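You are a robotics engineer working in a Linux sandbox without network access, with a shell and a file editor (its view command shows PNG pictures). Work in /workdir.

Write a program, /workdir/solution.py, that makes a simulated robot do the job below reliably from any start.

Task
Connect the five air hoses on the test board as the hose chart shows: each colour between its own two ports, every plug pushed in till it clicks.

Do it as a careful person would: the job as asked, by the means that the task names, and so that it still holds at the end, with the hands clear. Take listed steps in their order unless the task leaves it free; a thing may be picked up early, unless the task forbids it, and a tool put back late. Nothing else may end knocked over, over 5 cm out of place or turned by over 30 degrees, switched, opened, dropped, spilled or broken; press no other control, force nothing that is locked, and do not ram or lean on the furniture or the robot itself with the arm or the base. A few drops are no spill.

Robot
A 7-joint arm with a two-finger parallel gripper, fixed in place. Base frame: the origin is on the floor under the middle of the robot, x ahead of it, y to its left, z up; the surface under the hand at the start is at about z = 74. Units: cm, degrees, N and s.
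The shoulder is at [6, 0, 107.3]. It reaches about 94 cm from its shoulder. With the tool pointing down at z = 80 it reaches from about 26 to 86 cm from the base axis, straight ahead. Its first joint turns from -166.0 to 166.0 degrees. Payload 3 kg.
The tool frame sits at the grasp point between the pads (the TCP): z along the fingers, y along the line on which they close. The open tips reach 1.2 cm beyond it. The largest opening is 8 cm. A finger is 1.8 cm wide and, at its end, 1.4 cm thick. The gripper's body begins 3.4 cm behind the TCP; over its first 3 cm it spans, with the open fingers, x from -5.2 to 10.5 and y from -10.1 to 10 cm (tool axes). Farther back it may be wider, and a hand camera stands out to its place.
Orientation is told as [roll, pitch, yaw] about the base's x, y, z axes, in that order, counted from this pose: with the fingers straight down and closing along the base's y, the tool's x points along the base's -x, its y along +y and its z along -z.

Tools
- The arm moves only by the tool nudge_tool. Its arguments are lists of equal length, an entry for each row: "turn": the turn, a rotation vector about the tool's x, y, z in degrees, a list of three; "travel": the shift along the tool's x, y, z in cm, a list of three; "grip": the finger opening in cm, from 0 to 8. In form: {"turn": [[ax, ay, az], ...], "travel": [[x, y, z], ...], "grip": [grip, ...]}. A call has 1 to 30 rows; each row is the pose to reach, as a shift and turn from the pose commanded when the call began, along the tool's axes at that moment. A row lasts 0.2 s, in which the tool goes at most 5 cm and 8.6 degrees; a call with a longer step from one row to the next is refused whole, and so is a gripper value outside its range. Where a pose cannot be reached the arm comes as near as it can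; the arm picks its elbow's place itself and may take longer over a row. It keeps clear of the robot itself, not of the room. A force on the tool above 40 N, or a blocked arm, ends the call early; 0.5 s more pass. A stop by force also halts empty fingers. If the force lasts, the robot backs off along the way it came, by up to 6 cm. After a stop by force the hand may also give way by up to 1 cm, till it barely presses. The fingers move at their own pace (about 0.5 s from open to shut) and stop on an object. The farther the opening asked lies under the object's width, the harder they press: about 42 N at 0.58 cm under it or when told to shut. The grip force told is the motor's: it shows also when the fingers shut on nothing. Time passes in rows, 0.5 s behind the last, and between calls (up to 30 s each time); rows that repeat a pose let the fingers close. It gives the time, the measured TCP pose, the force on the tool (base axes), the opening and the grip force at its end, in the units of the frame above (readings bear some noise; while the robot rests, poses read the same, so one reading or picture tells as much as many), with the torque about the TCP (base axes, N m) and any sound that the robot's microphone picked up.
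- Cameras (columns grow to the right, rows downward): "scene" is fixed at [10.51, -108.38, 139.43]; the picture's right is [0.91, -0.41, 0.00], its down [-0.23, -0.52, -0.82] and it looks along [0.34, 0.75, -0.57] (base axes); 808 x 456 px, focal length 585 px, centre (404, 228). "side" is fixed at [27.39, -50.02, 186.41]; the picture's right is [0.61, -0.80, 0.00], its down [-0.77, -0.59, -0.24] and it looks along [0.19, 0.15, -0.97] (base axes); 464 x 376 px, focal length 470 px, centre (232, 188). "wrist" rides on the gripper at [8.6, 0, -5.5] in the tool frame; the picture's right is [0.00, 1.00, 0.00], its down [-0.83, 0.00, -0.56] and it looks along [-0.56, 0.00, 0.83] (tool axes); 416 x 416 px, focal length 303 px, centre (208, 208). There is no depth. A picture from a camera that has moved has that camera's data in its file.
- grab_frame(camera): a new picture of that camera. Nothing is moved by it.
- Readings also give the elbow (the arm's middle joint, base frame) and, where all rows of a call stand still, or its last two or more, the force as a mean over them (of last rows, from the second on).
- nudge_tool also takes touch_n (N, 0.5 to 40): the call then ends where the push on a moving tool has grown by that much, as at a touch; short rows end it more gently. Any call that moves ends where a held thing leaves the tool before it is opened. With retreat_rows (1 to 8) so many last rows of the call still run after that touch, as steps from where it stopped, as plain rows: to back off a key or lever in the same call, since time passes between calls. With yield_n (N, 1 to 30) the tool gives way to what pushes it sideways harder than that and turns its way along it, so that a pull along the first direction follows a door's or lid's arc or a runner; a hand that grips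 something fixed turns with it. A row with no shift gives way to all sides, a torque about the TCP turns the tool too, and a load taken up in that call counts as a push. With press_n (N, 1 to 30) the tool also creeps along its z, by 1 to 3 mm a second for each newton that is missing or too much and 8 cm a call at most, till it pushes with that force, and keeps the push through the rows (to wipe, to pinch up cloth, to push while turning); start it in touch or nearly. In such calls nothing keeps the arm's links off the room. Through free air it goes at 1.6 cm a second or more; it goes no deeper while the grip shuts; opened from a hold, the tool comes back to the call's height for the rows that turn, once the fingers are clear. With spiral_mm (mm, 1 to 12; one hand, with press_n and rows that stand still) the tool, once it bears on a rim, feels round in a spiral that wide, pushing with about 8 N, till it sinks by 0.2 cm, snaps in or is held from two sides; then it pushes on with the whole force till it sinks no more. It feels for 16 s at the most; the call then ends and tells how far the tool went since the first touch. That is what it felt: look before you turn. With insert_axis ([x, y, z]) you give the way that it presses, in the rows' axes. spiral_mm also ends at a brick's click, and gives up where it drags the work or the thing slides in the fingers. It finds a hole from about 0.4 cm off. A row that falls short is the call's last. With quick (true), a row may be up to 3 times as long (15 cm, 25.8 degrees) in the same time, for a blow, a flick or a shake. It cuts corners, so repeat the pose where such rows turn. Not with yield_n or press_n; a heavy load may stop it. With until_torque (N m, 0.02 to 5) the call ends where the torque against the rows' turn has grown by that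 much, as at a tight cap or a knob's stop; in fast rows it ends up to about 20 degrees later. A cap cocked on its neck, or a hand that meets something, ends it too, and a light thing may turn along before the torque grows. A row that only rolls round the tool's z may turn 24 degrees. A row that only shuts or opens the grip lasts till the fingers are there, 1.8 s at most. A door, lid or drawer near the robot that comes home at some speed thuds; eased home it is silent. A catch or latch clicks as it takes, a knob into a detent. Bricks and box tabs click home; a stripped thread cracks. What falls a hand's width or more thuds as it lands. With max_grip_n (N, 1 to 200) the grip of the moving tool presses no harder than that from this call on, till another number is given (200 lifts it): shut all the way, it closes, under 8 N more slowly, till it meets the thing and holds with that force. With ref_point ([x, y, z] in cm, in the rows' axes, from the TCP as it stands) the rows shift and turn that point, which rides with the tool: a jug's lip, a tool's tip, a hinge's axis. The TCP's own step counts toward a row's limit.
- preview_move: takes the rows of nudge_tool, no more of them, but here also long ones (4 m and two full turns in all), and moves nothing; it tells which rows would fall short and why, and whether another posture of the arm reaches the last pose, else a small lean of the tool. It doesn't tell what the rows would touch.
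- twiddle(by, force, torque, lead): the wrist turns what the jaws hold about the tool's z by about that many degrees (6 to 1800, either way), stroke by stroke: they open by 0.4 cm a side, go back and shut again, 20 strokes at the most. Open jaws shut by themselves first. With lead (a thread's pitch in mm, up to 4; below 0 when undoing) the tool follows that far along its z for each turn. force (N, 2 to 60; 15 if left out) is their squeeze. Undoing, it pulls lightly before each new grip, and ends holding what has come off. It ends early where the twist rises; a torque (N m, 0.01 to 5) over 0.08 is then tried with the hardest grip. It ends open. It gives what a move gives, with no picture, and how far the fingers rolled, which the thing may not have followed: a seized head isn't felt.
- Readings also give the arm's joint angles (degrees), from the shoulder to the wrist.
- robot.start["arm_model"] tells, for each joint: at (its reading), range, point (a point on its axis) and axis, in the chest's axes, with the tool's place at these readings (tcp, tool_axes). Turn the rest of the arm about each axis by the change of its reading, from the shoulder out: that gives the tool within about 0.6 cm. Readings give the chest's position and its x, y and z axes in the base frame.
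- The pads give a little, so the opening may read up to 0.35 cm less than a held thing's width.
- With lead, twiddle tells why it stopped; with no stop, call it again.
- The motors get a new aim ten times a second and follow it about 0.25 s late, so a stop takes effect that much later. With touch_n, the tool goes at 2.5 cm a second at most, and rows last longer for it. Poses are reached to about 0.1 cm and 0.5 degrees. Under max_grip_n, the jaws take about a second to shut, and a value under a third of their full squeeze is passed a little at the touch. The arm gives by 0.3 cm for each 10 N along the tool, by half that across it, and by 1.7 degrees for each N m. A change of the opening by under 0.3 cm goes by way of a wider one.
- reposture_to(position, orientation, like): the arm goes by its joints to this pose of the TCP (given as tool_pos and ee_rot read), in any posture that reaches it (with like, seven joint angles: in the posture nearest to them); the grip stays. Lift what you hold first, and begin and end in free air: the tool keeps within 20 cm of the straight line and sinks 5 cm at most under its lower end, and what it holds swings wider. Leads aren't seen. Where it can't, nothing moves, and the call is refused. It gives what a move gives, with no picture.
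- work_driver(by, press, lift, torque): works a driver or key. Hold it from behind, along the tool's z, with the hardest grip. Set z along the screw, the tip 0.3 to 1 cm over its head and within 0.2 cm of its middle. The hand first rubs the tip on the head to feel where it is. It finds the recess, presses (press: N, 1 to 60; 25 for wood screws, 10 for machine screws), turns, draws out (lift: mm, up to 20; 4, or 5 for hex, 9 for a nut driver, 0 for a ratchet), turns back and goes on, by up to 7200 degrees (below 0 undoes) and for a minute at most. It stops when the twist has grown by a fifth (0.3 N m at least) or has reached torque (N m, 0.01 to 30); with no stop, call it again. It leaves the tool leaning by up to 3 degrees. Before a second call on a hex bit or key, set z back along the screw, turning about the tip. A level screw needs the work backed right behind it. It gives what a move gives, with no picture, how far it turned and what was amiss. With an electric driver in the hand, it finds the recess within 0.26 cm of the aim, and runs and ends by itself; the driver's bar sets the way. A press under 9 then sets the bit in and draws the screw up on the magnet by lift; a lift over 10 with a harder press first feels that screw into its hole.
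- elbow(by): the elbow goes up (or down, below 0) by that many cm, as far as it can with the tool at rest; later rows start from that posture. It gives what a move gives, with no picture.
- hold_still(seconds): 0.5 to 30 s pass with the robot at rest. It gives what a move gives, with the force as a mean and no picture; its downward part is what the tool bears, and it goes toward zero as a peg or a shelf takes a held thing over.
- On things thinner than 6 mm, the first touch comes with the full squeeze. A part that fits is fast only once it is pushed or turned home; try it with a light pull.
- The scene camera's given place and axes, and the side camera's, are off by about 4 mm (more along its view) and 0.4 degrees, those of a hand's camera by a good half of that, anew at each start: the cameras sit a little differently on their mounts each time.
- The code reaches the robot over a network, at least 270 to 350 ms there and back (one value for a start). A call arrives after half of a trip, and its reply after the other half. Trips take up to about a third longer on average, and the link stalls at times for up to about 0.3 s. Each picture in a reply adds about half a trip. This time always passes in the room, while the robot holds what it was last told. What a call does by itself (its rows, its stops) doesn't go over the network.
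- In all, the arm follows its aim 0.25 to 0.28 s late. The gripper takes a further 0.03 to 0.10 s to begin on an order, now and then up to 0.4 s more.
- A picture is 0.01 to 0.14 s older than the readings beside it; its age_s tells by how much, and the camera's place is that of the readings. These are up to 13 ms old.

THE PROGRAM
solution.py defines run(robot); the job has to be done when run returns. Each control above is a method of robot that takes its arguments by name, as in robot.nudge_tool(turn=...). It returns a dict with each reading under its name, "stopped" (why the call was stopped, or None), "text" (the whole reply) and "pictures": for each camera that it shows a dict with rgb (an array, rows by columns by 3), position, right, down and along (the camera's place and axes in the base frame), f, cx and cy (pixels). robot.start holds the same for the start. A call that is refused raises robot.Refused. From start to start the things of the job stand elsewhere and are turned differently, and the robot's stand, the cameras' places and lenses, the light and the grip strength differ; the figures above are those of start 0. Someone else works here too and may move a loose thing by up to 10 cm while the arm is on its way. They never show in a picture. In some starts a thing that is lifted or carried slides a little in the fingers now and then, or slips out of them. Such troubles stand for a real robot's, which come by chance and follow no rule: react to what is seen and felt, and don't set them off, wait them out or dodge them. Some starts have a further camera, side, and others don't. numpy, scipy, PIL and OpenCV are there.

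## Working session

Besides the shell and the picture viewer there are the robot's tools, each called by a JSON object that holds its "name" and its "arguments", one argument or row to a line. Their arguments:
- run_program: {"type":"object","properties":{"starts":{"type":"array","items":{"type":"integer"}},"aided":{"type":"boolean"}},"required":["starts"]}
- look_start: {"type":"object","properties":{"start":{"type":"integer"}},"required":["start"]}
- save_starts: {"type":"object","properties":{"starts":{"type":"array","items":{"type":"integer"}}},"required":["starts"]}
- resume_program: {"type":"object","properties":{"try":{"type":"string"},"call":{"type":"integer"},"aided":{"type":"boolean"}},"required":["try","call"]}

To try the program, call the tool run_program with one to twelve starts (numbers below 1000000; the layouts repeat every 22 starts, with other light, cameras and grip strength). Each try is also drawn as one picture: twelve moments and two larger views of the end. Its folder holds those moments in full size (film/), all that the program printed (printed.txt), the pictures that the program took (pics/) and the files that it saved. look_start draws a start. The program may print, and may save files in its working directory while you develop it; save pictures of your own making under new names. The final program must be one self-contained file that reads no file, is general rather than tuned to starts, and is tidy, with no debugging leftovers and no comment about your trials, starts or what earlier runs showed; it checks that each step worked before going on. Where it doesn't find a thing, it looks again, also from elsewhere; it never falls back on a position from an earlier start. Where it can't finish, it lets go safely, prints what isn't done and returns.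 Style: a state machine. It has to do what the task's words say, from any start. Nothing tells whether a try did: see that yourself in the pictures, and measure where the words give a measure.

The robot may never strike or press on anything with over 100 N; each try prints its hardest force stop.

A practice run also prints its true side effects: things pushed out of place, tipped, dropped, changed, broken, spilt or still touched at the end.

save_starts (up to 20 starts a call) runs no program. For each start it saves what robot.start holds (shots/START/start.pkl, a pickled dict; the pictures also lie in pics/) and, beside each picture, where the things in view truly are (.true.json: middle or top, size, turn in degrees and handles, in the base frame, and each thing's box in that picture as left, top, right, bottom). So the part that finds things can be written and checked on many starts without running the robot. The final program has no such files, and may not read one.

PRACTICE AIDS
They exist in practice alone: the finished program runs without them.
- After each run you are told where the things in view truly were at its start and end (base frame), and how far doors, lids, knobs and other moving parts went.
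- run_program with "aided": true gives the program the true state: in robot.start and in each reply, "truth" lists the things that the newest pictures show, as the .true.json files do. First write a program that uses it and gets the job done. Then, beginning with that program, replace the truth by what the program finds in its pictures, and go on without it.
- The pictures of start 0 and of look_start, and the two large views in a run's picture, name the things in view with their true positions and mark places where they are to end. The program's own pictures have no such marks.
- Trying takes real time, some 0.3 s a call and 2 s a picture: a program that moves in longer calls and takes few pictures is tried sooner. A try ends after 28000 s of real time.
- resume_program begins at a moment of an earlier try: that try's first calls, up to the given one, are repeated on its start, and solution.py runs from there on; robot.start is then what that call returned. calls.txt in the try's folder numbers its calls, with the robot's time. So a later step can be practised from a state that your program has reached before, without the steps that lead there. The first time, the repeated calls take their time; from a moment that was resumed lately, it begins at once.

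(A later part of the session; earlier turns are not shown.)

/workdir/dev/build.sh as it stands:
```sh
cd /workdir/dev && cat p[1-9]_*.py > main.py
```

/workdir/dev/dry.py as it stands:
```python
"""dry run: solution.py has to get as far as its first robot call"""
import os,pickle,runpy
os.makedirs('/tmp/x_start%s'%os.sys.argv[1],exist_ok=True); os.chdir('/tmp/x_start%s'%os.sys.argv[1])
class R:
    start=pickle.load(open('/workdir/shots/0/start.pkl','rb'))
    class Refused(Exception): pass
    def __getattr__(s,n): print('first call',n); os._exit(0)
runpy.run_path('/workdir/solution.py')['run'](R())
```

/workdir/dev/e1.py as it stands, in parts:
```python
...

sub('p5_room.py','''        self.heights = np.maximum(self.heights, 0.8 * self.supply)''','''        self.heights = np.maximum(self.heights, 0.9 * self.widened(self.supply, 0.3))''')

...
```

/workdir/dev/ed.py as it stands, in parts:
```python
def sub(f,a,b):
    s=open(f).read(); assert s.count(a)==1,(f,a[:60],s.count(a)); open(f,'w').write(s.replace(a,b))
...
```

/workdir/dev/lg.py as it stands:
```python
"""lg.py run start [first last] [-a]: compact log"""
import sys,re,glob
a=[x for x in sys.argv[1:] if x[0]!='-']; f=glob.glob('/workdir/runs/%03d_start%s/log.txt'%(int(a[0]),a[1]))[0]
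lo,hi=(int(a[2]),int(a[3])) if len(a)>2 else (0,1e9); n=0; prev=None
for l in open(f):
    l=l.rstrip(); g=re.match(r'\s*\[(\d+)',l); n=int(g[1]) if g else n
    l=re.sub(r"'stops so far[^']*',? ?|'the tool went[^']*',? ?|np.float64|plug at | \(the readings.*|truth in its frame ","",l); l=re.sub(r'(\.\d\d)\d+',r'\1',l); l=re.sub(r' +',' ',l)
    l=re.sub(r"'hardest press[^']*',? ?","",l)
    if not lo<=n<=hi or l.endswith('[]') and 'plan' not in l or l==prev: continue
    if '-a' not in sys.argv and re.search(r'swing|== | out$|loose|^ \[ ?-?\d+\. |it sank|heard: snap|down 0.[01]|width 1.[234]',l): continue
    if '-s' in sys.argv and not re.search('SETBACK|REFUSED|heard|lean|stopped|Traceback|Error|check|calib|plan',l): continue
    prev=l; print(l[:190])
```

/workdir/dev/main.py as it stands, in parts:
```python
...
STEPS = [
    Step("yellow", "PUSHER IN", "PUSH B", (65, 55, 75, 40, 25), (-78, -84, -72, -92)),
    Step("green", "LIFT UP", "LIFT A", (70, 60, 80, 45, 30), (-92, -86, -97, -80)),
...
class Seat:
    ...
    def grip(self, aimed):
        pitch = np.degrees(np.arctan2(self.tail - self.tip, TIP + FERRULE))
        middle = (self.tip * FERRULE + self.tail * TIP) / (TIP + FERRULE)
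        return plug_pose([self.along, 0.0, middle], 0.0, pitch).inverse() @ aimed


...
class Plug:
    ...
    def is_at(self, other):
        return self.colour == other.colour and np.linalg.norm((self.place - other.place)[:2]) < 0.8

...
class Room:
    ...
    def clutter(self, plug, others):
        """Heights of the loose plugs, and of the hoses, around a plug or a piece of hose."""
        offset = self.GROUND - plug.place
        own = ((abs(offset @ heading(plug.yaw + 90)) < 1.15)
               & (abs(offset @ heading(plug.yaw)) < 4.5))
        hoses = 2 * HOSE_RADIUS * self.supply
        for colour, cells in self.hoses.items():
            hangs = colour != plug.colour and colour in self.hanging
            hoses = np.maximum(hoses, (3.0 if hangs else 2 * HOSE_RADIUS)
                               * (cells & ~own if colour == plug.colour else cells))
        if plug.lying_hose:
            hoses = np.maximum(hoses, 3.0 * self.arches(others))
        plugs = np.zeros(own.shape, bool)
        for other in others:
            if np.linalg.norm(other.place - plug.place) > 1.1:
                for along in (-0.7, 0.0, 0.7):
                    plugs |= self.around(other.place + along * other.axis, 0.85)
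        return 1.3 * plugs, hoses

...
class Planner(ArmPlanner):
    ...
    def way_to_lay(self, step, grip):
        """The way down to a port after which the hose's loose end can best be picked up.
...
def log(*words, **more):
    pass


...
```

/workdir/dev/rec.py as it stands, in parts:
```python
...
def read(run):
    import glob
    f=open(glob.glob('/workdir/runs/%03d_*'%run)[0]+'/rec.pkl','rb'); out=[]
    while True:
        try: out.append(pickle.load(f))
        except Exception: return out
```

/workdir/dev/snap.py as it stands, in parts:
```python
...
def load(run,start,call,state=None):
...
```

```bash
cd /workdir/dev; export OMP_NUM_THREADS=1; grep -n "PUSHER IN\|SETBACK\|  lay\|  grasp\|  plan" ../runs/036_start114/log.txt | head -30; python lg.py 37 114 -s | head -80
```

```text
5:[26] == find_plug 33.5 PUSHER IN
7:[35]   plan ['yellow plug at [14.3  7.9  0.6]', 'yellow plug at [ 6.3 41.5  0.6]'] ('yellow hose at [ 7.3 37.7  0.2]', np.float64(-4.9), np.float64(7.333333333333333)) ['yellow plug at [12.  40.   0.6]']
8:[35] == inspect 48.6 PUSHER IN
11:[40]   grasp 7.333333333333333 0.0 0 90.0 [0.  0.  1.1] [ 0. -1.  0.] 3.2
12:[40] == take 63.3 PUSHER IN
16:[44] == carry 71.3 PUSHER IN
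17:[45] == put_aside 90.3 PUSHER IN
18:[50] == withdraw 135.9 PUSHER IN
20:[54] == next_step 149.9 PUSHER IN
21:[54] == find_plug 149.9 PUSHER IN
24:[63]   plan ['yellow plug at [16.7  6.2  0.6]', 'yellow plug at [12.2 40.5  0.6]'] ('yellow plug at [12.2 40.5  0.6]', np.float64(-9.7), np.float64(1.6666666666666667)) []
25:[63] == inspect 163.8 PUSHER IN
28:[68]   grasp 1.6666666666666667 0.0 0 42.0 [-0.45  0.    0.96] [ 0. -1.  0.] 3.2
29:[68] == take 175.0 PUSHER IN
33:[72] == carry 181.7 PUSHER IN
34:[74]   lay yellow plug at [  5.9 -42.2   0.9] -68.75
35:[76] == push 231.3 PUSHER IN
39:[79] == let_go 241.6 PUSHER IN
42:[85] == next_step 258.4 PUSHER IN
45:[94]   plan ['green plug at [22.5  8.5  0.6]', 'green plug at [25.3 42.9  0.6]'] ('green plug at [25.3 42.9  0.6]', np.float64(-3.9), np.float64(6.666666666666667)) []
49:[99]   grasp 6.666666666666667 0.0 0 50.0 [-0.45  0.    0.96] [ 0. -1.  0.] 3.2
56:[105]   lay green plug at [ -7.7 -35.6   0.9] -87.5
67:[125]   plan ['blue plug at [18.8  5.5  0.6]', 'blue plug at [18.5 40.1  0.6]'] ('blue plug at [18.5 40.1  0.6]', np.float64(-9.1), np.float64(1.6666666666666667)) []
71:[130]   grasp 1.6666666666666667 0.0 0 42.0 [-0.45  0.    0.96] [ 0. -1.  0.] 3.2
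77:[136]   lay blue plug at [15.4 28.   0.9] 10.0
88:[153]   plan ['blue plug at [17.  26.5  1. ]'] ('blue plug at [17.  26.5  1. ]', np.float64(1.7), np.float64(8.333333333333334)) []
92:[158]   grasp 0.0 0.0 0 46.0 [-0.45  0.    0.75] [ 0. -1.  0.] 3.2
109:[178]   plan ['green plug at [ -9.3 -35.6   1. ]'] ('green plug at [ -9.3 -35.6   1. ]', np.float64(-11.8), np.float64(0.0)) []
113:[183]   grasp 0.0 0.0 0 42.0 [-0.45  0.    0.96] [ 0. -1.  0.] 3.2
129:[204]   plan ['red plug at [ 13.9 -46.7   0.6]'] ('red hose at [ 16.7 -32.6   0.2]', np.float64(5.2), np.float64(10.833333333333332)) ['red plug at [12.  40.   0.6]']
[26] calibration 8 44 [ 0.51 3.08 -0.01] [ 0.04 -0.03 0.02]
[35] plan ['yellow [14.3 7.9 0.6]', 'yellow [ 6.3 41.5 0.6]'] ('yellow [ 6.3 41.5 0.6]', (-9.9), (1.66)) []
[67] plan ['green [22.5 8.5 0.6]', 'green [25.3 42.9 0.6]'] ('green [25.3 42.9 0.6]', (-3.8), (6.66)) []
[98] plan ['blue [18.5 5.5 0.6]', 'blue [18.5 40.1 0.6]'] ('blue [18.5 40.1 0.6]', (-9.1), (1.66)) []
[126] plan ['blue [16.4 25.7 0.9]'] ('blue [16.4 25.7 0.9]', (-2.4), (8.33)) []
 [144 nudge_tool t=420.4] ["stopped in row 5: the force on the tool changed by as much as was asked; the commanded pose now lies on the row's line, as far along as the tool got"]
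[157] plan ['green [ -7.2 -36.7 1. ]'] ('green [ -7.2 -36.7 1. ]', (-11.9), (0.0)) []
 [176 nudge_tool t=510.4] ["stopped in row 4: the force on the tool changed by as much as was asked; the commanded pose now lies on the row's line, as far along as the tool got"]
 [180 nudge_tool t=518.9] ["stopped in row 2: the force on the tool changed by as much as was asked; the commanded pose now lies on the row's line, as far along as the tool got"]
[192] plan ['red [ 13.8 -46.7 0.6]'] ('red hose at [ 16.7 -32.6 0.2]', (4.7), (10.83)) ['red [12. 40. 0.6]']
[220] plan ['red [22.3 7.4 0.6]', 'red [ 8.4 38.9 0.6]'] ('red [ 8.4 38.9 0.6]', (-10.0), (1.66)) []
[252] plan ['blue [13.3 -9.2 0.6]', 'blue [ 5.9 -42.9 0.6]'] ('blue hose at [ 6.8 -39. 0.2]', (14.9), (27.33)) ['blue [15. 40. 0.6]']
 [262 nudge_tool t=806.3] ["stopped in row 16: the force on the tool changed by as much as was asked; the commanded pose now lies on the row's line, as far along as the tool got"]
[263] SETBACK the arm stopped short: stopped in row 16: the force on the tool changed by as much as was asked; the commanded pose now lies on the row's line, as far along as the tool got
 [267 nudge_tool t=835.5] ['heard: thud']
[278] plan ['blue [ 12. -51.3 0.6]', 'blue [ -0.4 -24. 0.6]'] ('blue hose at [ 6.2 -26.4 0.2]', (17.8), (28.33)) ['blue [15. 40. 0.6]']
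 [286 nudge_tool t=869.1] ['stopped in row 1: the force on the tool passed its limit at 40 N
[287] SETBACK the fingers missed the blue hose at [ 6.2 -26.4 0.2]
[300] plan ['blue [ 12. -51.2 0.6]', 'blue [ -0.3 -24. 0.6]'] ('blue hose at [ 9.8 -28.8 0.2]', (18.1), (29.83)) ['blue [15. 40. 0.6]']
[306] SETBACK the blue hose at [ 9.8 -28.8 0.2] is no longer there
[319] plan ['blue [ 12. -51.2 0.6]', 'blue [ -0.3 -24. 0.6]'] ('blue hose at [ 12.6 -36.8 0.2]', (24.6), (30.83)) ['blue [15. 40. 0.6]']
 [326 nudge_tool t=958.1] ["stopped in row 8: the force on the tool changed by as much as was asked; the commanded pose now lies on the row's line, as far along as the tool got"]
[327] SETBACK the fingers met something on their way to the blue hose at [ 12.5 -36.8 0.2]
[340] plan ['blue [ 11.9 -51.2 0.6]', 'blue [ -0.4 -24.1 0.6]'] ('blue hose at [ 11.7 -31.3 0.2]', (19.0), (30.83)) ['blue [15. 40. 0.6]']
 [347 nudge_tool t=1009.3] ["stopped in row 8: the force on the tool changed by as much as was asked; the commanded pose now lies on the row's line, as far along as the tool got"]
[348] SETBACK the fingers met something on their way to the blue hose at [ 11.3 -31.5 0.2]
[361] plan ['blue [ 11.9 -51.2 0.6]', 'blue [ -0.4 -24. 0.6]'] ('blue hose at [ 3.4 -25.3 0.2]', (23.4), (35.33)) ['blue [15. 40. 0.6]']
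[389] plan ['blue [12.1 7. 0.9]', 'blue [17.6 39.8 0.6]'] ('blue [12.1 7. 0.9]', (-11.0), (1.66)) []
[395] SETBACK cannot get at the blue [12. 7. 0.8]
[408] plan ['blue [17.6 39.8 0.8]', 'blue [12. 7. 0.8]'] ('blue [17.6 39.8 0.8]', (-4.7), (1.66)) []
[436] plan ['blue [ 6.7 39.2 1.1]'] ('blue [ 6.7 39.2 1.1]', (-9.7), (0.0)) ['blue [21.4 38. 0.6]']
[457] plan ['blue [11. 36.3 1. ]'] ('blue [11. 36.3 1. ]', (-5.9), (0.0)) ['blue [21.4 38. 0.6]']
 [466 nudge_tool t=1391.5] ['stopped in row 5: the held thing left the tool; the commanded pose is now the measured one']
[467] SETBACK the arm stopped short: stopped in row 5: the held thing left the tool; the commanded pose is now the measured one
[476] plan ['blue [10.7 37.5 0.6]'] ('blue [10.7 37.5 0.6]', (-0.2), (9.66)) ['blue [21.4 38. 0.6]']
[498] plan ['blue [11.9 35.1 1. ]'] ('blue [11.9 35.1 1. ]', (1.5), (8.0)) ['blue [21.4 38. 0.6]']
 [507 nudge_tool t=1505.4] ['stopped in row 4: the held thing left the tool; the commanded pose is now the measured one']
[508] SETBACK the arm stopped short: stopped in row 4: the held thing left the tool; the commanded pose is now the measured one
[517] plan ['blue [11. 36.4 0.6]'] ('blue [11. 36.4 0.6]', (7.4), (17.66)) ['blue [21.4 38. 0.6]']
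[538] plan ['blue [12.2 34.2 1. ]'] ('blue [12.2 34.2 1. ]', (3.0), (9.66)) ['blue [21.4 38. 0.6]']
[558] plan ['blue [12.6 33.5 1. ]'] ('blue [12.6 33.5 1. ]', (7.4), (8.33)) []
[564] SETBACK cannot get at the blue [12.6 33.5 0.6]
[574] plan ['blue [12.6 33.5 0.6]'] ('blue [12.6 33.5 0.6]', (10.4), (17.66)) ['blue [21.4 38. 0.6]']
[595] plan ['blue [12.7 33.3 1.1]'] None []
[610] plan ['blue [12.7 33.3 0.6]'] None []
[632] plan ['blue [12.7 33.3 0.6]'] None []
[653] SETBACK the fingers missed the blue hose at [-1.4 24.9 4.6]
[663] plan ['blue [13.5 35.7 0.6]'] None []
[678] plan ['blue [13.5 35.7 0.6]'] None []
[699] plan ['blue [13.5 35.7 0.6]'] None []
 [719 nudge_tool t=1984.3] ['stopped in row 1: the force on the tool passed its limit at 40 N
 [720 nudge_tool t=1985.5] ["stopped in row 2: the force on the tool changed by as much as was asked; the commanded pose now lies on the row's line, as far along as the tool got"]
[721] SETBACK the arm stopped short: stopped in row 2: the force on the tool changed by as much as was asked; the commanded pose now lies on the row's line, as far along as the tool got
[731] plan ['blue [13. 36.2 0.6]'] None []
[746] plan ['blue [13. 36.2 0.6]'] None []
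[767] plan ['blue [12.9 36.2 0.6]'] None []
 [789 nudge_tool t=2110.6] ["stopped in row 7: the force on the tool changed by as much as was asked; the commanded pose now lies on the row's line, as far along as the tool got"]
[790] SETBACK the arm stopped short: stopped in row 7: the force on the tool changed by as much as was asked; the commanded pose now lies on the row's line, as far along as the tool got
 [794 nudge_tool t=2124.1] ["stopped in row 4: the force on the tool changed by as much as was asked; the commanded pose now lies on the row's line, as far along as the tool got"]
 [795 nudge_tool t=2125.5] ["stopped in row 2: the force on the tool changed by as much as was asked; the commanded pose now lies on the row's line, as far along as the tool got"]
 [797 nudge_tool t=2130.1] ["stopped in row 2: the force on the tool changed by as much as was asked; the commanded pose now lies on the row's line, as far along as the tool got"]
 [799 nudge_tool t=2133.1] ["stopped in row 2: the force on the tool changed by as much as was asked; the commanded pose now lies on the row's line, as far along as the tool got"]
 [802 reposture_to t=2136.6] ['heard: pop, thud', 'stopped: the force on the tool passed its limit at 42 N
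[803] SETBACK the arm stopped short: the force on the tool passed its limit at 42 N
[819] check PUSHER IN 1.11 0.94
[819] check LIFT UP 1.21 0.91
[819] check LIFT P 1.15 0.89
[819] check AIR 2 -4.24 0.0
[819] check LIFT A 1.32 0.92
[819] check PUSHER OUT 1.21 0.92
[819] check AIR 1 1.05 0.88
[825] plan ['blue [12.4 37. 0.6]'] ('blue [12.4 37. 0.6]', (0.9), (9.66)) ['blue [11.9 30. 0.6]']
[845] plan ['blue [ 7.2 35.8 1. ]'] ('blue [ 7.2 35.8 1. ]', (-7.4), (1.66)) ['blue [11.9 30. 0.6]']
[865] plan ['blue [16.7 18.6 0.9]'] ('blue [16.7 18.6 0.9]', (6.5), (8.33)) []
[871] SETBACK cannot get at the blue [16.7 18.6 1.2]
[881] plan ['blue [16.7 18.6 1.2]'] ('blue [16.7 18.6 1.2]', (6.6), (11.33)) ['blue [11.9 30. 0.6]']
[901] plan ['blue [12.7 30.4 1.2]'] ('blue [12.7 30.4 1.2]', (-4.0), (1.66)) ['blue [11.9 30. 0.6]']
[922] plan ['blue [ 6.6 33.2 1.2]'] ('blue [ 6.6 33.2 1.2]', (-7.5), (0.0)) ['blue [11.9 30. 0.6]']
[942] plan ['blue [16.9 19. 0.9]'] ('blue [16.9 19. 0.9]', (4.6), (6.66)) []
 [960 nudge_tool t=2626.1] ['heard: thud']Exception ignored on flushing sys.stdout:
BrokenPipeError: [Errno 32] Broken pipe
```

```bash
cd /workdir/dev; export OMP_NUM_THREADS=1; grep -n "def is_at" -A4 p4_plugs.py; cat > /tmp/e.py <<'E'
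from ed import *
sub('p5_room.py',"            if np.linalg.norm(other.place - plug.place) > 1.1:\n","            if other.colour != plug.colour or np.linalg.norm(other.place - plug.place) > 1.1:\n")
sub('p1_geometry.py',"(-78, -84, -72, -92)),","(-78, -84, -92, -72, -100)),")
E
PYTHONPATH=. python /tmp/e.py; sh build.sh; python strip.py; cat > t52.py <<'E'
import snap,sys,re,time,glob
from main import *
for d in sorted(glob.glob('/workdir/runs/03[56]_start*')):
    run,s=map(int,re.findall(r'(\d+)_start(\d+)',d)[0])
    t=open(d+'/log.txt').read()
    m=re.search(r'\[(\d+)\]   lay yellow (.*)',t)
    if not m: continue
    J=snap.load(run,s,int(m[1]),'carry'); P=J.planner; grip=J.seat.grip(J.held.grip); st=J.step
    P.loose=[p for p in P.loose if not p.is_at(J.held.plug)]
    path,rest=P.way_to_lay(st,grip)
    print(s,[(p.colour[0],*p.place[:2].round().tolist()) for p in P.loose if p.place[1]<-20],m[2][8:],'->',rest.place.round()[:2],round(rest.yaw))
E
python t52.py
```

```text
90:    def is_at(self, other):
91-        return self.colour == other.colour and np.linalg.norm((self.place - other.place)[:2]) < 0.8
92-
93-    def __str__(self):
94-        return "%s %s at %s" % (self.colour, "hose" if self.lead else "plug", self.place.round(1))
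unused __matmul__
unused __str__
2182 lines
110 [('b', 16.0, -39.0), ('r', 20.0, -42.0)] [  5.9 -42.2   0.9] -68.75 -> [  6. -42.] -69
111 [('b', 12.0, -44.0), ('r', 26.0, -41.0)] [  5.9 -42.2   0.9] -68.75 -> [  6. -42.] -69
126 [('b', 8.0, -42.0), ('y', 12.0, -63.0), ('r', 12.0, -39.0)] [  1.2 -41.9   0.9] -86.25 -> [ -1. -41.] -96
127 [('b', 27.0, -37.0), ('r', 17.0, -45.0)] [  5.9 -42.2   0.9] -68.75 -> [  6. -42.] -69
129 [('r', 16.0, -35.0)] [  5.9 -42.2   0.9] -68.75 -> [  6. -42.] -69
130 [('r', 23.0, -36.0), ('b', 6.0, -41.0)] [  5.9 -42.2   0.9] -68.75 -> [ -1. -41.] -96
131 [('b', 12.0, -39.0), ('r', 19.0, -45.0)] [  5.9 -42.2   0.9] -68.75 -> [  6. -42.] -69
112 [('r', 19.0, -41.0), ('b', 7.0, -40.0)] [  1.2 -41.9   0.9] -86.25 -> [ -1. -41.] -96
113 [('b', 14.0, -35.0)] [  5.9 -42.2   0.9] -68.75 -> [  6. -42.] -69
114 [('b', 6.0, -43.0), ('r', 14.0, -47.0)] [  5.9 -42.2   0.9] -68.75 -> [ -1. -41.] -96
115 [('r', 19.0, -32.0), ('b', 13.0, -39.0)] [  5.9 -42.2   0.9] -68.75 -> [  6. -42.] -69
116 [('b', 10.0, -39.0), ('r', 23.0, -39.0)] [  1.2 -41.9   0.9] -86.25 -> [  1. -42.] -86
117 [('y', 12.0, -66.0), ('r', 19.0, -40.0)] [  5.9 -42.2   0.9] -68.75 -> [  6. -42.] -69
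118 [('b', 8.0, -37.0), ('r', 8.0, -48.0)] [  1.2 -41.9   0.9] -86.25 -> [  1. -42.] -86
119 [('b', 27.0, -39.0), ('r', 20.0, -36.0)] [  5.9 -42.2   0.9] -68.75 -> [  6. -42.] -69
120 [('r', 19.0, -40.0), ('b', 9.0, -44.0), ('y', 11.0, -71.0)] [  1.2 -41.9   0.9] -86.25 -> [  1. -42.] -86
121 [('y', 12.0, -65.0), ('r', 20.0, -44.0)] [  5.9 -42.2   0.9] -68.75 -> [  6. -42.] -69
122 [('b', 7.0, -43.0)] [  1.2 -41.9   0.9] -86.25 -> [ -1. -41.] -96
123 [('b', 15.0, -40.0), ('y', 12.0, -65.0), ('r', 30.0, -35.0)] [  5.9 -42.2   0.9] -68.75 -> [  6. -42.] -69
```

```bash
cd /workdir/dev; export OMP_NUM_THREADS=1; cat > /tmp/e.py <<'E'
from ed import *
sub('p1_geometry.py',"(-78, -84, -92, -72, -100)),","(-78, -92, -84, -72)),")
E
PYTHONPATH=. python /tmp/e.py; sh build.sh; python strip.py; python t52.py; cp final.py ../solution.py; cp main.py old/main_038.py; python -u dry.py 1
```

```text
unused __matmul__
unused __str__
2182 lines
110 [('b', 16.0, -39.0), ('r', 20.0, -42.0)] [  5.9 -42.2   0.9] -68.75 -> [  6. -42.] -69
111 [('b', 12.0, -44.0), ('r', 26.0, -41.0)] [  5.9 -42.2   0.9] -68.75 -> [  6. -42.] -69
126 [('b', 8.0, -42.0), ('y', 12.0, -63.0), ('r', 12.0, -39.0)] [  1.2 -41.9   0.9] -86.25 -> [  1. -42.] -86
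127 [('b', 27.0, -37.0), ('r', 17.0, -45.0)] [  5.9 -42.2   0.9] -68.75 -> [  6. -42.] -69
129 [('r', 16.0, -35.0)] [  5.9 -42.2   0.9] -68.75 -> [  6. -42.] -69
130 [('r', 23.0, -36.0), ('b', 6.0, -41.0)] [  5.9 -42.2   0.9] -68.75 -> [  1. -42.] -86
131 [('b', 12.0, -39.0), ('r', 19.0, -45.0)] [  5.9 -42.2   0.9] -68.75 -> [  6. -42.] -69
112 [('r', 19.0, -41.0), ('b', 7.0, -40.0)] [  1.2 -41.9   0.9] -86.25 -> [  1. -42.] -86
113 [('b', 14.0, -35.0)] [  5.9 -42.2   0.9] -68.75 -> [  6. -42.] -69
114 [('b', 6.0, -43.0), ('r', 14.0, -47.0)] [  5.9 -42.2   0.9] -68.75 -> [  1. -42.] -86
115 [('r', 19.0, -32.0), ('b', 13.0, -39.0)] [  5.9 -42.2   0.9] -68.75 -> [  6. -42.] -69
116 [('b', 10.0, -39.0), ('r', 23.0, -39.0)] [  1.2 -41.9   0.9] -86.25 -> [  1. -42.] -86
117 [('y', 12.0, -66.0), ('r', 19.0, -40.0)] [  5.9 -42.2   0.9] -68.75 -> [  6. -42.] -69
118 [('b', 8.0, -37.0), ('r', 8.0, -48.0)] [  1.2 -41.9   0.9] -86.25 -> [  1. -42.] -86
119 [('b', 27.0, -39.0), ('r', 20.0, -36.0)] [  5.9 -42.2   0.9] -68.75 -> [  6. -42.] -69
120 [('r', 19.0, -40.0), ('b', 9.0, -44.0), ('y', 11.0, -71.0)] [  1.2 -41.9   0.9] -86.25 -> [  1. -42.] -86
121 [('y', 12.0, -65.0), ('r', 20.0, -44.0)] [  5.9 -42.2   0.9] -68.75 -> [  6. -42.] -69
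122 [('b', 7.0, -43.0)] [  1.2 -41.9   0.9] -86.25 -> [  1. -42.] -86
123 [('b', 15.0, -40.0), ('y', 12.0, -65.0), ('r', 30.0, -35.0)] [  5.9 -42.2   0.9] -68.75 -> [  6. -42.] -69
first call grab_frame
```

{"name": "run_program", "arguments": {
  "starts": [124,125,132,133,134,135,136,137],
  "aided": false
}}

```text
start 124: the program ran to its end; ended at 1099 s after 358 calls; force stops 0; side effects: none; picture: runs/038_start124/film.png
truly, at the start (base frame, cm): blue air hose middle [57.3, 51.1, 74.5]; blue hose plug middle [42.9, 60.4, 74.7], turned 42.0 degrees; blue hose plug middle [73.7, 46.3, 74.6], turned 82.0 degrees; blue air hose middle [9.9, 59.7, 74.4]; blue hose plug middle [-7.5, 59.9, 74.6], turned 89.0 degrees; blue hose plug middle [27.3, 59.5, 74.6], turned 89.0 degrees; red air hose middle [51.2, 54.4, 74.4]; red hose plug middle [34.2, 57.7, 74.6], turned 79.0 degrees; red hose plug middle [68.4, 52.0, 74.6], turned 86.0 degrees; yellow air hose middle [9.1, 54.4, 74.4]; yellow hose plug middle [-8.3, 53.4, 74.6], turned 93.0 degrees; yellow hose plug middle [26.4, 55.4, 74.6], turned 93.0 degrees; green air hose middle [1.5, 65.1, 74.4]; green hose plug middle [-15.5, 61.1, 74.6], turned 103.0 degrees; green hose plug middle [18.4, 69.0, 74.6], turned 103.0 degrees
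truly, at the end (base frame, cm): blue air hose middle [11.4, 46.7, 86.3]; blue hose plug middle [19.0, 46.6, 80.4], turned 10.0 degrees; blue hose plug middle [11.0, 46.5, 80.0], turned 61.0 degrees; blue air hose middle [12.6, 36.7, 88.9]; blue hose plug middle [11.0, 37.0, 80.0], turned -38.0 degrees; blue hose plug middle [19.0, 37.0, 80.4], turned 25.0 degrees; red air hose middle [33.6, 47.8, 83.6]; red hose plug middle [37.8, 46.5, 80.8], turned 2.0 degrees; red hose plug middle [23.5, 46.5, 80.4], turned 124.0 degrees; yellow air hose middle [38.4, 47.7, 87.2]; yellow hose plug middle [45.2, 46.5, 80.8], turned 6.0 degrees; yellow hose plug middle [28.0, 46.5, 80.4], turned 121.0 degrees; green air hose middle [32.4, 39.0, 88.3]; green hose plug middle [38.7, 37.0, 80.8], turned 10.0 degrees; green hose plug middle [23.5, 37.0, 80.4], turned 121.0 degrees
All five hoses are connected.

start 125: the program ran to its end; ended at 1105 s after 349 calls; force stops 0; side effects: none; picture: runs/038_start125/film.png
truly, at the start (base frame, cm): blue air hose middle [53.9, 52.3, 74.4]; blue hose plug middle [36.8, 55.5, 74.6], turned 80.0 degrees; blue hose plug middle [71.1, 49.2, 74.6], turned 80.0 degrees; blue air hose middle [8.4, 56.9, 74.4]; blue hose plug middle [-9.0, 58.6, 74.6], turned 84.0 degrees; blue hose plug middle [25.7, 55.2, 74.6], turned 84.0 degrees; red air hose middle [45.1, 65.2, 74.4]; red hose plug middle [28.0, 62.2, 74.6], turned 100.0 degrees; red hose plug middle [62.3, 68.1, 74.6], turned 100.0 degrees; yellow air hose middle [0.1, 54.3, 74.4]; yellow hose plug middle [-17.2, 53.2, 74.6], turned 93.0 degrees; yellow hose plug middle [17.5, 55.3, 74.6], turned 93.0 degrees; green air hose middle [3.4, 64.1, 74.4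]; green hose plug middle [-14.0, 62.9, 74.6], turned 94.0 degrees; green hose plug middle [20.8, 65.4, 74.6], turned 94.0 degrees
truly, at the end (base frame, cm): blue air hose middle [6.5, 46.8, 86.7]; blue hose plug middle [14.0, 46.6, 80.4], turned -3.0 degrees; blue hose plug middle [6.0, 46.5, 80.0], turned 60.0 degrees; blue air hose middle [7.8, 36.9, 89.0]; blue hose plug middle [14.0, 37.0, 80.4], turned -155.0 degrees; blue hose plug middle [6.0, 37.0, 80.0], turned 141.0 degrees; red air hose middle [28.3, 48.0, 83.1]; red hose plug middle [32.8, 46.5, 80.8], turned 28.0 degrees; red hose plug middle [18.6, 46.5, 80.4], turned 121.0 degrees; yellow air hose middle [33.2, 47.2, 87.8]; yellow hose plug middle [40.2, 46.5, 80.8], turned 5.0 degrees; yellow hose plug middle [23.0, 46.5, 80.4], turned 119.0 degrees; green air hose middle [27.5, 39.2, 88.2]; green hose plug middle [33.8, 37.0, 80.8], turned 11.0 degrees; green hose plug middle [18.5, 37.0, 80.4], turned 120.0 degrees
All five hoses are connected.

start 132: the program ran to its end; ended at 1177 s after 357 calls; force stops 0; side effects: none; picture: runs/038_start132/film.png
truly, at the start (base frame, cm): blue air hose middle [51.7, -51.4, 74.4]; blue hose plug middle [51.0, -34.0, 74.6], turned 2.0 degrees; blue hose plug middle [52.4, -68.8, 74.6], turned 2.0 degrees; blue air hose middle [55.5, -7.2, 74.4]; blue hose plug middle [55.5, 10.2, 74.6], turned 0.0 degrees; blue hose plug middle [55.5, -24.6, 74.6], turned 0.0 degrees; red air hose middle [56.4, -54.5, 74.4]; red hose plug middle [56.4, -37.1, 74.6], turned 0.0 degrees; red hose plug middle [56.4, -71.9, 74.6], turned 0.0 degrees; yellow air hose middle [49.3, -5.3, 74.4]; yellow hose plug middle [49.1, 12.1, 74.6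], turned 1.0 degrees; yellow hose plug middle [49.5, -22.7, 74.6], turned 1.0 degrees; green air hose middle [62.4, -5.8, 74.4]; green hose plug middle [63.6, 11.5, 74.6], turned -4.0 degrees; green hose plug middle [61.3, -23.2, 74.6], turned -4.0 degrees; hose chart middle [78.9, -33.7, 87.3], turned -74.0 degrees
truly, at the end (base frame, cm): blue air hose middle [41.7, -10.9, 86.5]; blue hose plug middle [41.5, -19.0, 80.4], turned -119.0 degrees; blue hose plug middle [41.5, -11.0, 80.0], turned -31.0 degrees; blue air hose middle [33.1, -13.4, 89.1]; blue hose plug middle [32.0, -19.0, 80.4], turned 103.0 degrees; blue hose plug middle [32.0, -10.9, 80.0], turned 102.0 degrees; red air hose middle [42.6, -33.6, 83.5]; red hose plug middle [41.5, -23.6, 80.4], turned 179.0 degrees; red hose plug middle [41.5, -37.8, 80.8], turned 90.0 degrees; yellow air hose middle [42.4, -38.2, 87.8]; yellow hose plug middle [41.5, -45.2, 80.8], turned -83.0 degrees; yellow hose plug middle [41.5, -28.0, 80.4], turned 29.0 degrees; green air hose middle [30.6, -30.4, 89.0]; green hose plug middle [32.0, -38.8, 80.8], turned -112.0 degrees; green hose plug middle [32.0, -23.5, 80.4], turned 19.0 degrees
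All five hoses are connected.

start 133: the program ran to its end; ended at 999 s after 333 calls; force stops 0; side effects: none; picture: runs/038_start133/film.png
truly, at the start (base frame, cm): blue air hose middle [64.2, 20.4, 74.4]; blue hose plug middle [53.2, 33.9, 74.6], turned 39.0 degrees; blue hose plug middle [75.2, 7.0, 74.6], turned 39.0 degrees; blue air hose middle [36.6, 57.7, 74.5]; blue hose plug middle [30.2, 73.4, 74.7], turned 7.0 degrees; blue hose plug middle [47.3, 44.1, 74.6], turned 46.0 degrees; red air hose middle [69.0, 29.1, 74.4]; red hose plug middle [54.9, 39.2, 74.6], turned 55.0 degrees; red hose plug middle [83.2, 19.0, 74.6], turned 55.0 degrees; yellow air hose middle [27.9, 58.6, 74.4]; yellow hose plug middle [15.1, 70.4, 74.6], turned 52.0 degrees; yellow hose plug middle [39.2, 45.4, 74.6], turned 37.0 degrees; green air hose middle [38.4, 60.1, 74.3]; green hose plug middle [26.6, 72.9, 74.7], turned 47.0 degrees; green hose plug middle [50.2, 47.3, 74.6], turned 43.0 degrees
truly, at the end (base frame, cm): blue air hose middle [26.1, 44.7, 86.9]; blue hose plug middle [32.2, 40.7, 80.4], turned -43.0 degrees; blue hose plug middle [26.5, 46.3, 80.0], turned 47.0 degrees; blue air hose middle [21.3, 38.2, 89.1]; blue hose plug middle [19.7, 39.6, 80.0], turned -55.0 degrees; blue hose plug middle [25.5, 33.9, 80.4], turned -28.0 degrees; red air hose middle [43.4, 31.3, 83.3]; red hose plug middle [45.5, 27.4, 80.8], turned -44.0 degrees; red hose plug middle [35.4, 37.4, 80.4], turned 77.0 degrees; yellow air hose middle [46.6, 27.6, 87.7]; yellow hose plug middle [38.6, 34.3, 80.4], turned -106.0 degrees; yellow hose plug middle [50.7, 22.1, 80.8], turned 144.0 degrees; green air hose middle [37.6, 25.4, 86.7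]; green hose plug middle [28.7, 30.8, 80.4], turned -105.0 degrees; green hose plug middle [39.5, 19.9, 80.8], turned 147.0 degrees
LIFT A: the arm stopped short: stopped in row 3: the held thing left the tool; the commanded pose is now the measured one
All five hoses are connected.

start 134: the program ran to its end; ended at 1466 s after 478 calls; force stops 0; side effects: none; picture: runs/038_start134/film.png
truly, at the start (base frame, cm): blue air hose middle [47.1, -42.4, 74.4]; blue hose plug middle [50.8, -25.4, 74.6], turned -12.0 degrees; blue hose plug middle [43.4, -59.4, 74.6], turned -12.0 degrees; blue air hose middle [56.9, 3.2, 74.6]; blue hose plug middle [54.1, 19.9, 74.6], turned 0.0 degrees; blue hose plug middle [65.6, -11.5, 74.7], turned 42.0 degrees; red air hose middle [56.7, -43.3, 74.4]; red hose plug middle [58.1, -26.0, 74.6], turned -4.0 degrees; red hose plug middle [55.4, -60.7, 74.6], turned -4.0 degrees; yellow air hose middle [52.3, -2.5, 74.4]; yellow hose plug middle [49.1, 14.6, 74.6], turned 10.0 degrees; yellow hose plug middle [55.0, -19.7, 74.6], turned 7.0 degrees; green air hose middle [58.9, 7.0, 74.3]; green hose plug middle [58.5, 24.4, 74.6], turned 0.0 degrees; green hose plug middle [58.8, -10.4, 74.7], turned -4.0 degrees
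truly, at the end (base frame, cm): blue air hose middle [41.4, -0.8, 85.9]; blue hose plug middle [41.5, -9.0, 80.4], turned -111.0 degrees; blue hose plug middle [41.5, -1.0, 80.0], turned -30.0 degrees; blue air hose middle [32.0, -3.3, 89.1]; blue hose plug middle [32.0, -9.0, 80.4], turned -82.0 degrees; blue hose plug middle [32.0, -1.0, 80.0], turned -106.0 degrees; red air hose middle [42.4, -24.2, 85.1]; red hose plug middle [41.5, -13.5, 80.4], turned -178.0 degrees; red hose plug middle [41.5, -27.8, 80.8], turned 92.0 degrees; yellow air hose middle [42.4, -28.2, 88.2]; yellow hose plug middle [41.5, -35.2, 80.8], turned -86.0 degrees; yellow hose plug middle [41.5, -18.0, 80.4], turned 61.0 degrees; green air hose middle [31.1, -18.0, 83.8]; green hose plug middle [32.0, -28.8, 80.8], turned -80.0 degrees; green hose plug middle [32.0, -13.4, 80.5], turned -71.0 degrees
LIFT P: the arm stopped short: stopped in row 6: the held thing left the tool; the commanded pose is now the measured one
LIFT A: the arm stopped short: stopped in row 7: the held thing left the tool; the commanded pose is now the measured one
All five hoses are connected.

start 135: the program ran to its end; ended at 1581 s after 632 calls; force stops 0; side effects: none; picture: runs/038_start135/film.png
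truly, at the start (base frame, cm): blue air hose middle [51.3, 33.2, 74.4]; blue hose plug middle [38.8, 45.2, 74.6], turned 46.0 degrees; blue hose plug middle [63.9, 21.2, 74.6], turned 46.0 degrees; blue air hose middle [26.4, 66.3, 74.4]; blue hose plug middle [14.1, 78.6, 74.6], turned 45.0 degrees; blue hose plug middle [38.7, 54.1, 74.6], turned 45.0 degrees; red air hose middle [60.6, 36.2, 74.4]; red hose plug middle [45.7, 45.2, 74.6], turned 59.0 degrees; red hose plug middle [75.5, 27.2, 74.6], turned 59.0 degrees; yellow air hose middle [36.7, 60.1, 74.4]; yellow hose plug middle [23.4, 71.2, 74.6], turned 50.0 degrees; yellow hose plug middle [50.1, 49.0, 74.6], turned 50.0 degrees; green air hose middle [31.6, 70.8, 74.4]; green hose plug middle [18.9, 82.6, 74.6], turned 47.0 degrees; green hose plug middle [44.4, 59.0, 74.6], turned 47.0 degrees
truly, at the end (base frame, cm): blue air hose middle [23.5, 47.4, 87.6]; blue hose plug middle [25.1, 47.7, 80.4], turned 73.0 degrees; blue hose plug middle [19.5, 53.4, 80.0], turned -107.0 degrees; blue air hose middle [13.5, 45.3, 88.8]; blue hose plug middle [12.7, 46.7, 80.0], turned -95.0 degrees; blue hose plug middle [18.4, 41.0, 80.4], turned -20.0 degrees; red air hose middle [36.4, 38.0, 86.5]; red hose plug middle [38.4, 34.4, 80.8], turned -45.0 degrees; red hose plug middle [28.3, 44.5, 80.4], turned 107.0 degrees; yellow air hose middle [39.9, 35.5, 87.8]; yellow hose plug middle [31.5, 41.4, 80.4], turned -107.0 degrees; yellow hose plug middle [43.6, 29.2, 80.8], turned 168.0 degrees; green air hose middle [28.6, 32.9, 88.9]; green hose plug middle [32.4, 27.0, 80.8], turned -34.0 degrees; green hose plug middle [21.6, 37.8, 80.4], turned 109.0 degrees
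PUSH P: the plug is not in its port
PUSH P: found no blue plug that the hand can get at
PUSH P: found no blue plug that the hand can get at
PUSH P: found no blue plug that the hand can get at
PUSH P: found no blue plug that the hand can get at
PUSH P: found no blue plug that the hand can get at
Not done: no latched plug in PUSH P

start 136: the program ran to its end; ended at 1249 s after 402 calls; force stops 0; side effects: none; picture: runs/038_start136/film.png
truly, at the start (base frame, cm): blue air hose middle [75.5, 3.9, 74.4]; blue hose plug middle [66.1, 18.6, 74.6], turned 33.0 degrees; blue hose plug middle [84.8, -10.8, 74.6], turned 33.0 degrees; blue air hose middle [47.2, 44.7, 74.4]; blue hose plug middle [34.9, 57.1, 74.6], turned 45.0 degrees; blue hose plug middle [59.5, 32.4, 74.6], turned 45.0 degrees; red air hose middle [84.0, 7.0, 74.4]; red hose plug middle [74.9, 21.9, 74.6], turned 32.0 degrees; red hose plug middle [93.1, -7.8, 74.6], turned 32.0 degrees; yellow air hose middle [40.0, 40.3, 74.4]; yellow hose plug middle [25.2, 49.4, 74.6], turned 58.0 degrees; yellow hose plug middle [54.9, 31.2, 74.6], turned 58.0 degrees; green air hose middle [49.0, 50.6, 74.4]; green hose plug middle [37.7, 63.8, 74.6], turned 40.0 degrees; green hose plug middle [60.2, 37.3, 74.6], turned 40.0 degrees; hose chart middle [70.1, 46.3, 87.3], turned -47.0 degrees
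truly, at the end (base frame, cm): blue air hose middle [41.2, 32.1, 86.5]; blue hose plug middle [46.4, 26.6, 80.4], turned -45.0 degrees; blue hose plug middle [40.7, 32.1, 80.0], turned 16.0 degrees; blue air hose middle [34.9, 23.1, 89.2]; blue hose plug middle [39.6, 19.8, 80.4], turned -173.0 degrees; blue hose plug middle [33.9, 25.4, 80.0], turned 126.0 degrees; red air hose middle [56.9, 16.8, 85.4]; red hose plug middle [59.6, 13.2, 80.8], turned 81.0 degrees; red hose plug middle [49.5, 23.3, 80.4], turned -43.0 degrees; yellow air hose middle [60.8, 13.4, 87.4]; yellow hose plug middle [64.8, 8.0, 80.8], turned -40.0 degrees; yellow hose plug middle [52.6, 20.1, 80.4], turned 89.0 degrees; green air hose middle [50.4, 11.9, 88.5]; green hose plug middle [53.6, 5.8, 80.8], turned -30.0 degrees; green hose plug middle [42.8, 16.6, 80.4], turned 77.0 degrees
LIFT UP: the arm stopped short: stopped in row 4: the held thing left the tool; the commanded pose is now the measured one
AIR 1: the arm stopped short: stopped in row 4: the held thing left the tool; the commanded pose is now the measured one
All five hoses are connected.

start 137: the program ran to its end; ended at 1083 s after 345 calls; force stops 0; side effects: none; picture: runs/038_start137/film.png
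truly, at the start (base frame, cm): blue air hose middle [46.7, 55.1, 74.4]; blue hose plug middle [29.3, 55.2, 74.6], turned 90.0 degrees; blue hose plug middle [64.1, 55.0, 74.6], turned 90.0 degrees; blue air hose middle [-4.3, 58.2, 74.4]; blue hose plug middle [-21.7, 58.5, 74.6], turned 89.0 degrees; blue hose plug middle [13.1, 57.9, 74.6], turned 89.0 degrees; red air hose middle [39.0, 60.1, 74.4]; red hose plug middle [21.6, 60.0, 74.6], turned 90.0 degrees; red hose plug middle [56.4, 60.2, 74.6], turned 90.0 degrees; yellow air hose middle [3.3, 54.2, 74.4]; yellow hose plug middle [-14.0, 52.6, 74.6], turned 95.0 degrees; yellow hose plug middle [20.6, 55.8, 74.6], turned 95.0 degrees; green air hose middle [9.1, 64.9, 74.4]; green hose plug middle [-8.3, 65.5, 74.6], turned 88.0 degrees; green hose plug middle [26.5, 64.3, 74.6], turned 88.0 degrees
truly, at the end (base frame, cm): blue air hose middle [9.0, 45.6, 88.3]; blue hose plug middle [6.0, 46.5, 80.0], turned -118.0 degrees; blue hose plug middle [14.0, 46.5, 80.4], turned -172.0 degrees; blue air hose middle [7.9, 36.9, 89.1]; blue hose plug middle [14.0, 37.0, 80.4], turned -155.0 degrees; blue hose plug middle [6.0, 37.0, 80.0], turned 140.0 degrees; red air hose middle [28.7, 47.7, 83.5]; red hose plug middle [32.8, 46.5, 80.8], turned 1.0 degrees; red hose plug middle [18.5, 46.5, 80.4], turned 104.0 degrees; yellow air hose middle [33.2, 47.3, 87.4]; yellow hose plug middle [40.1, 46.5, 80.8], turned 8.0 degrees; yellow hose plug middle [23.0, 46.5, 80.4], turned 95.0 degrees; green air hose middle [27.4, 38.9, 88.5]; green hose plug middle [33.7, 37.0, 80.8], turned 11.0 degrees; green hose plug middle [18.5, 37.0, 80.4], turned 120.0 degrees
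All five hoses are connected.
```

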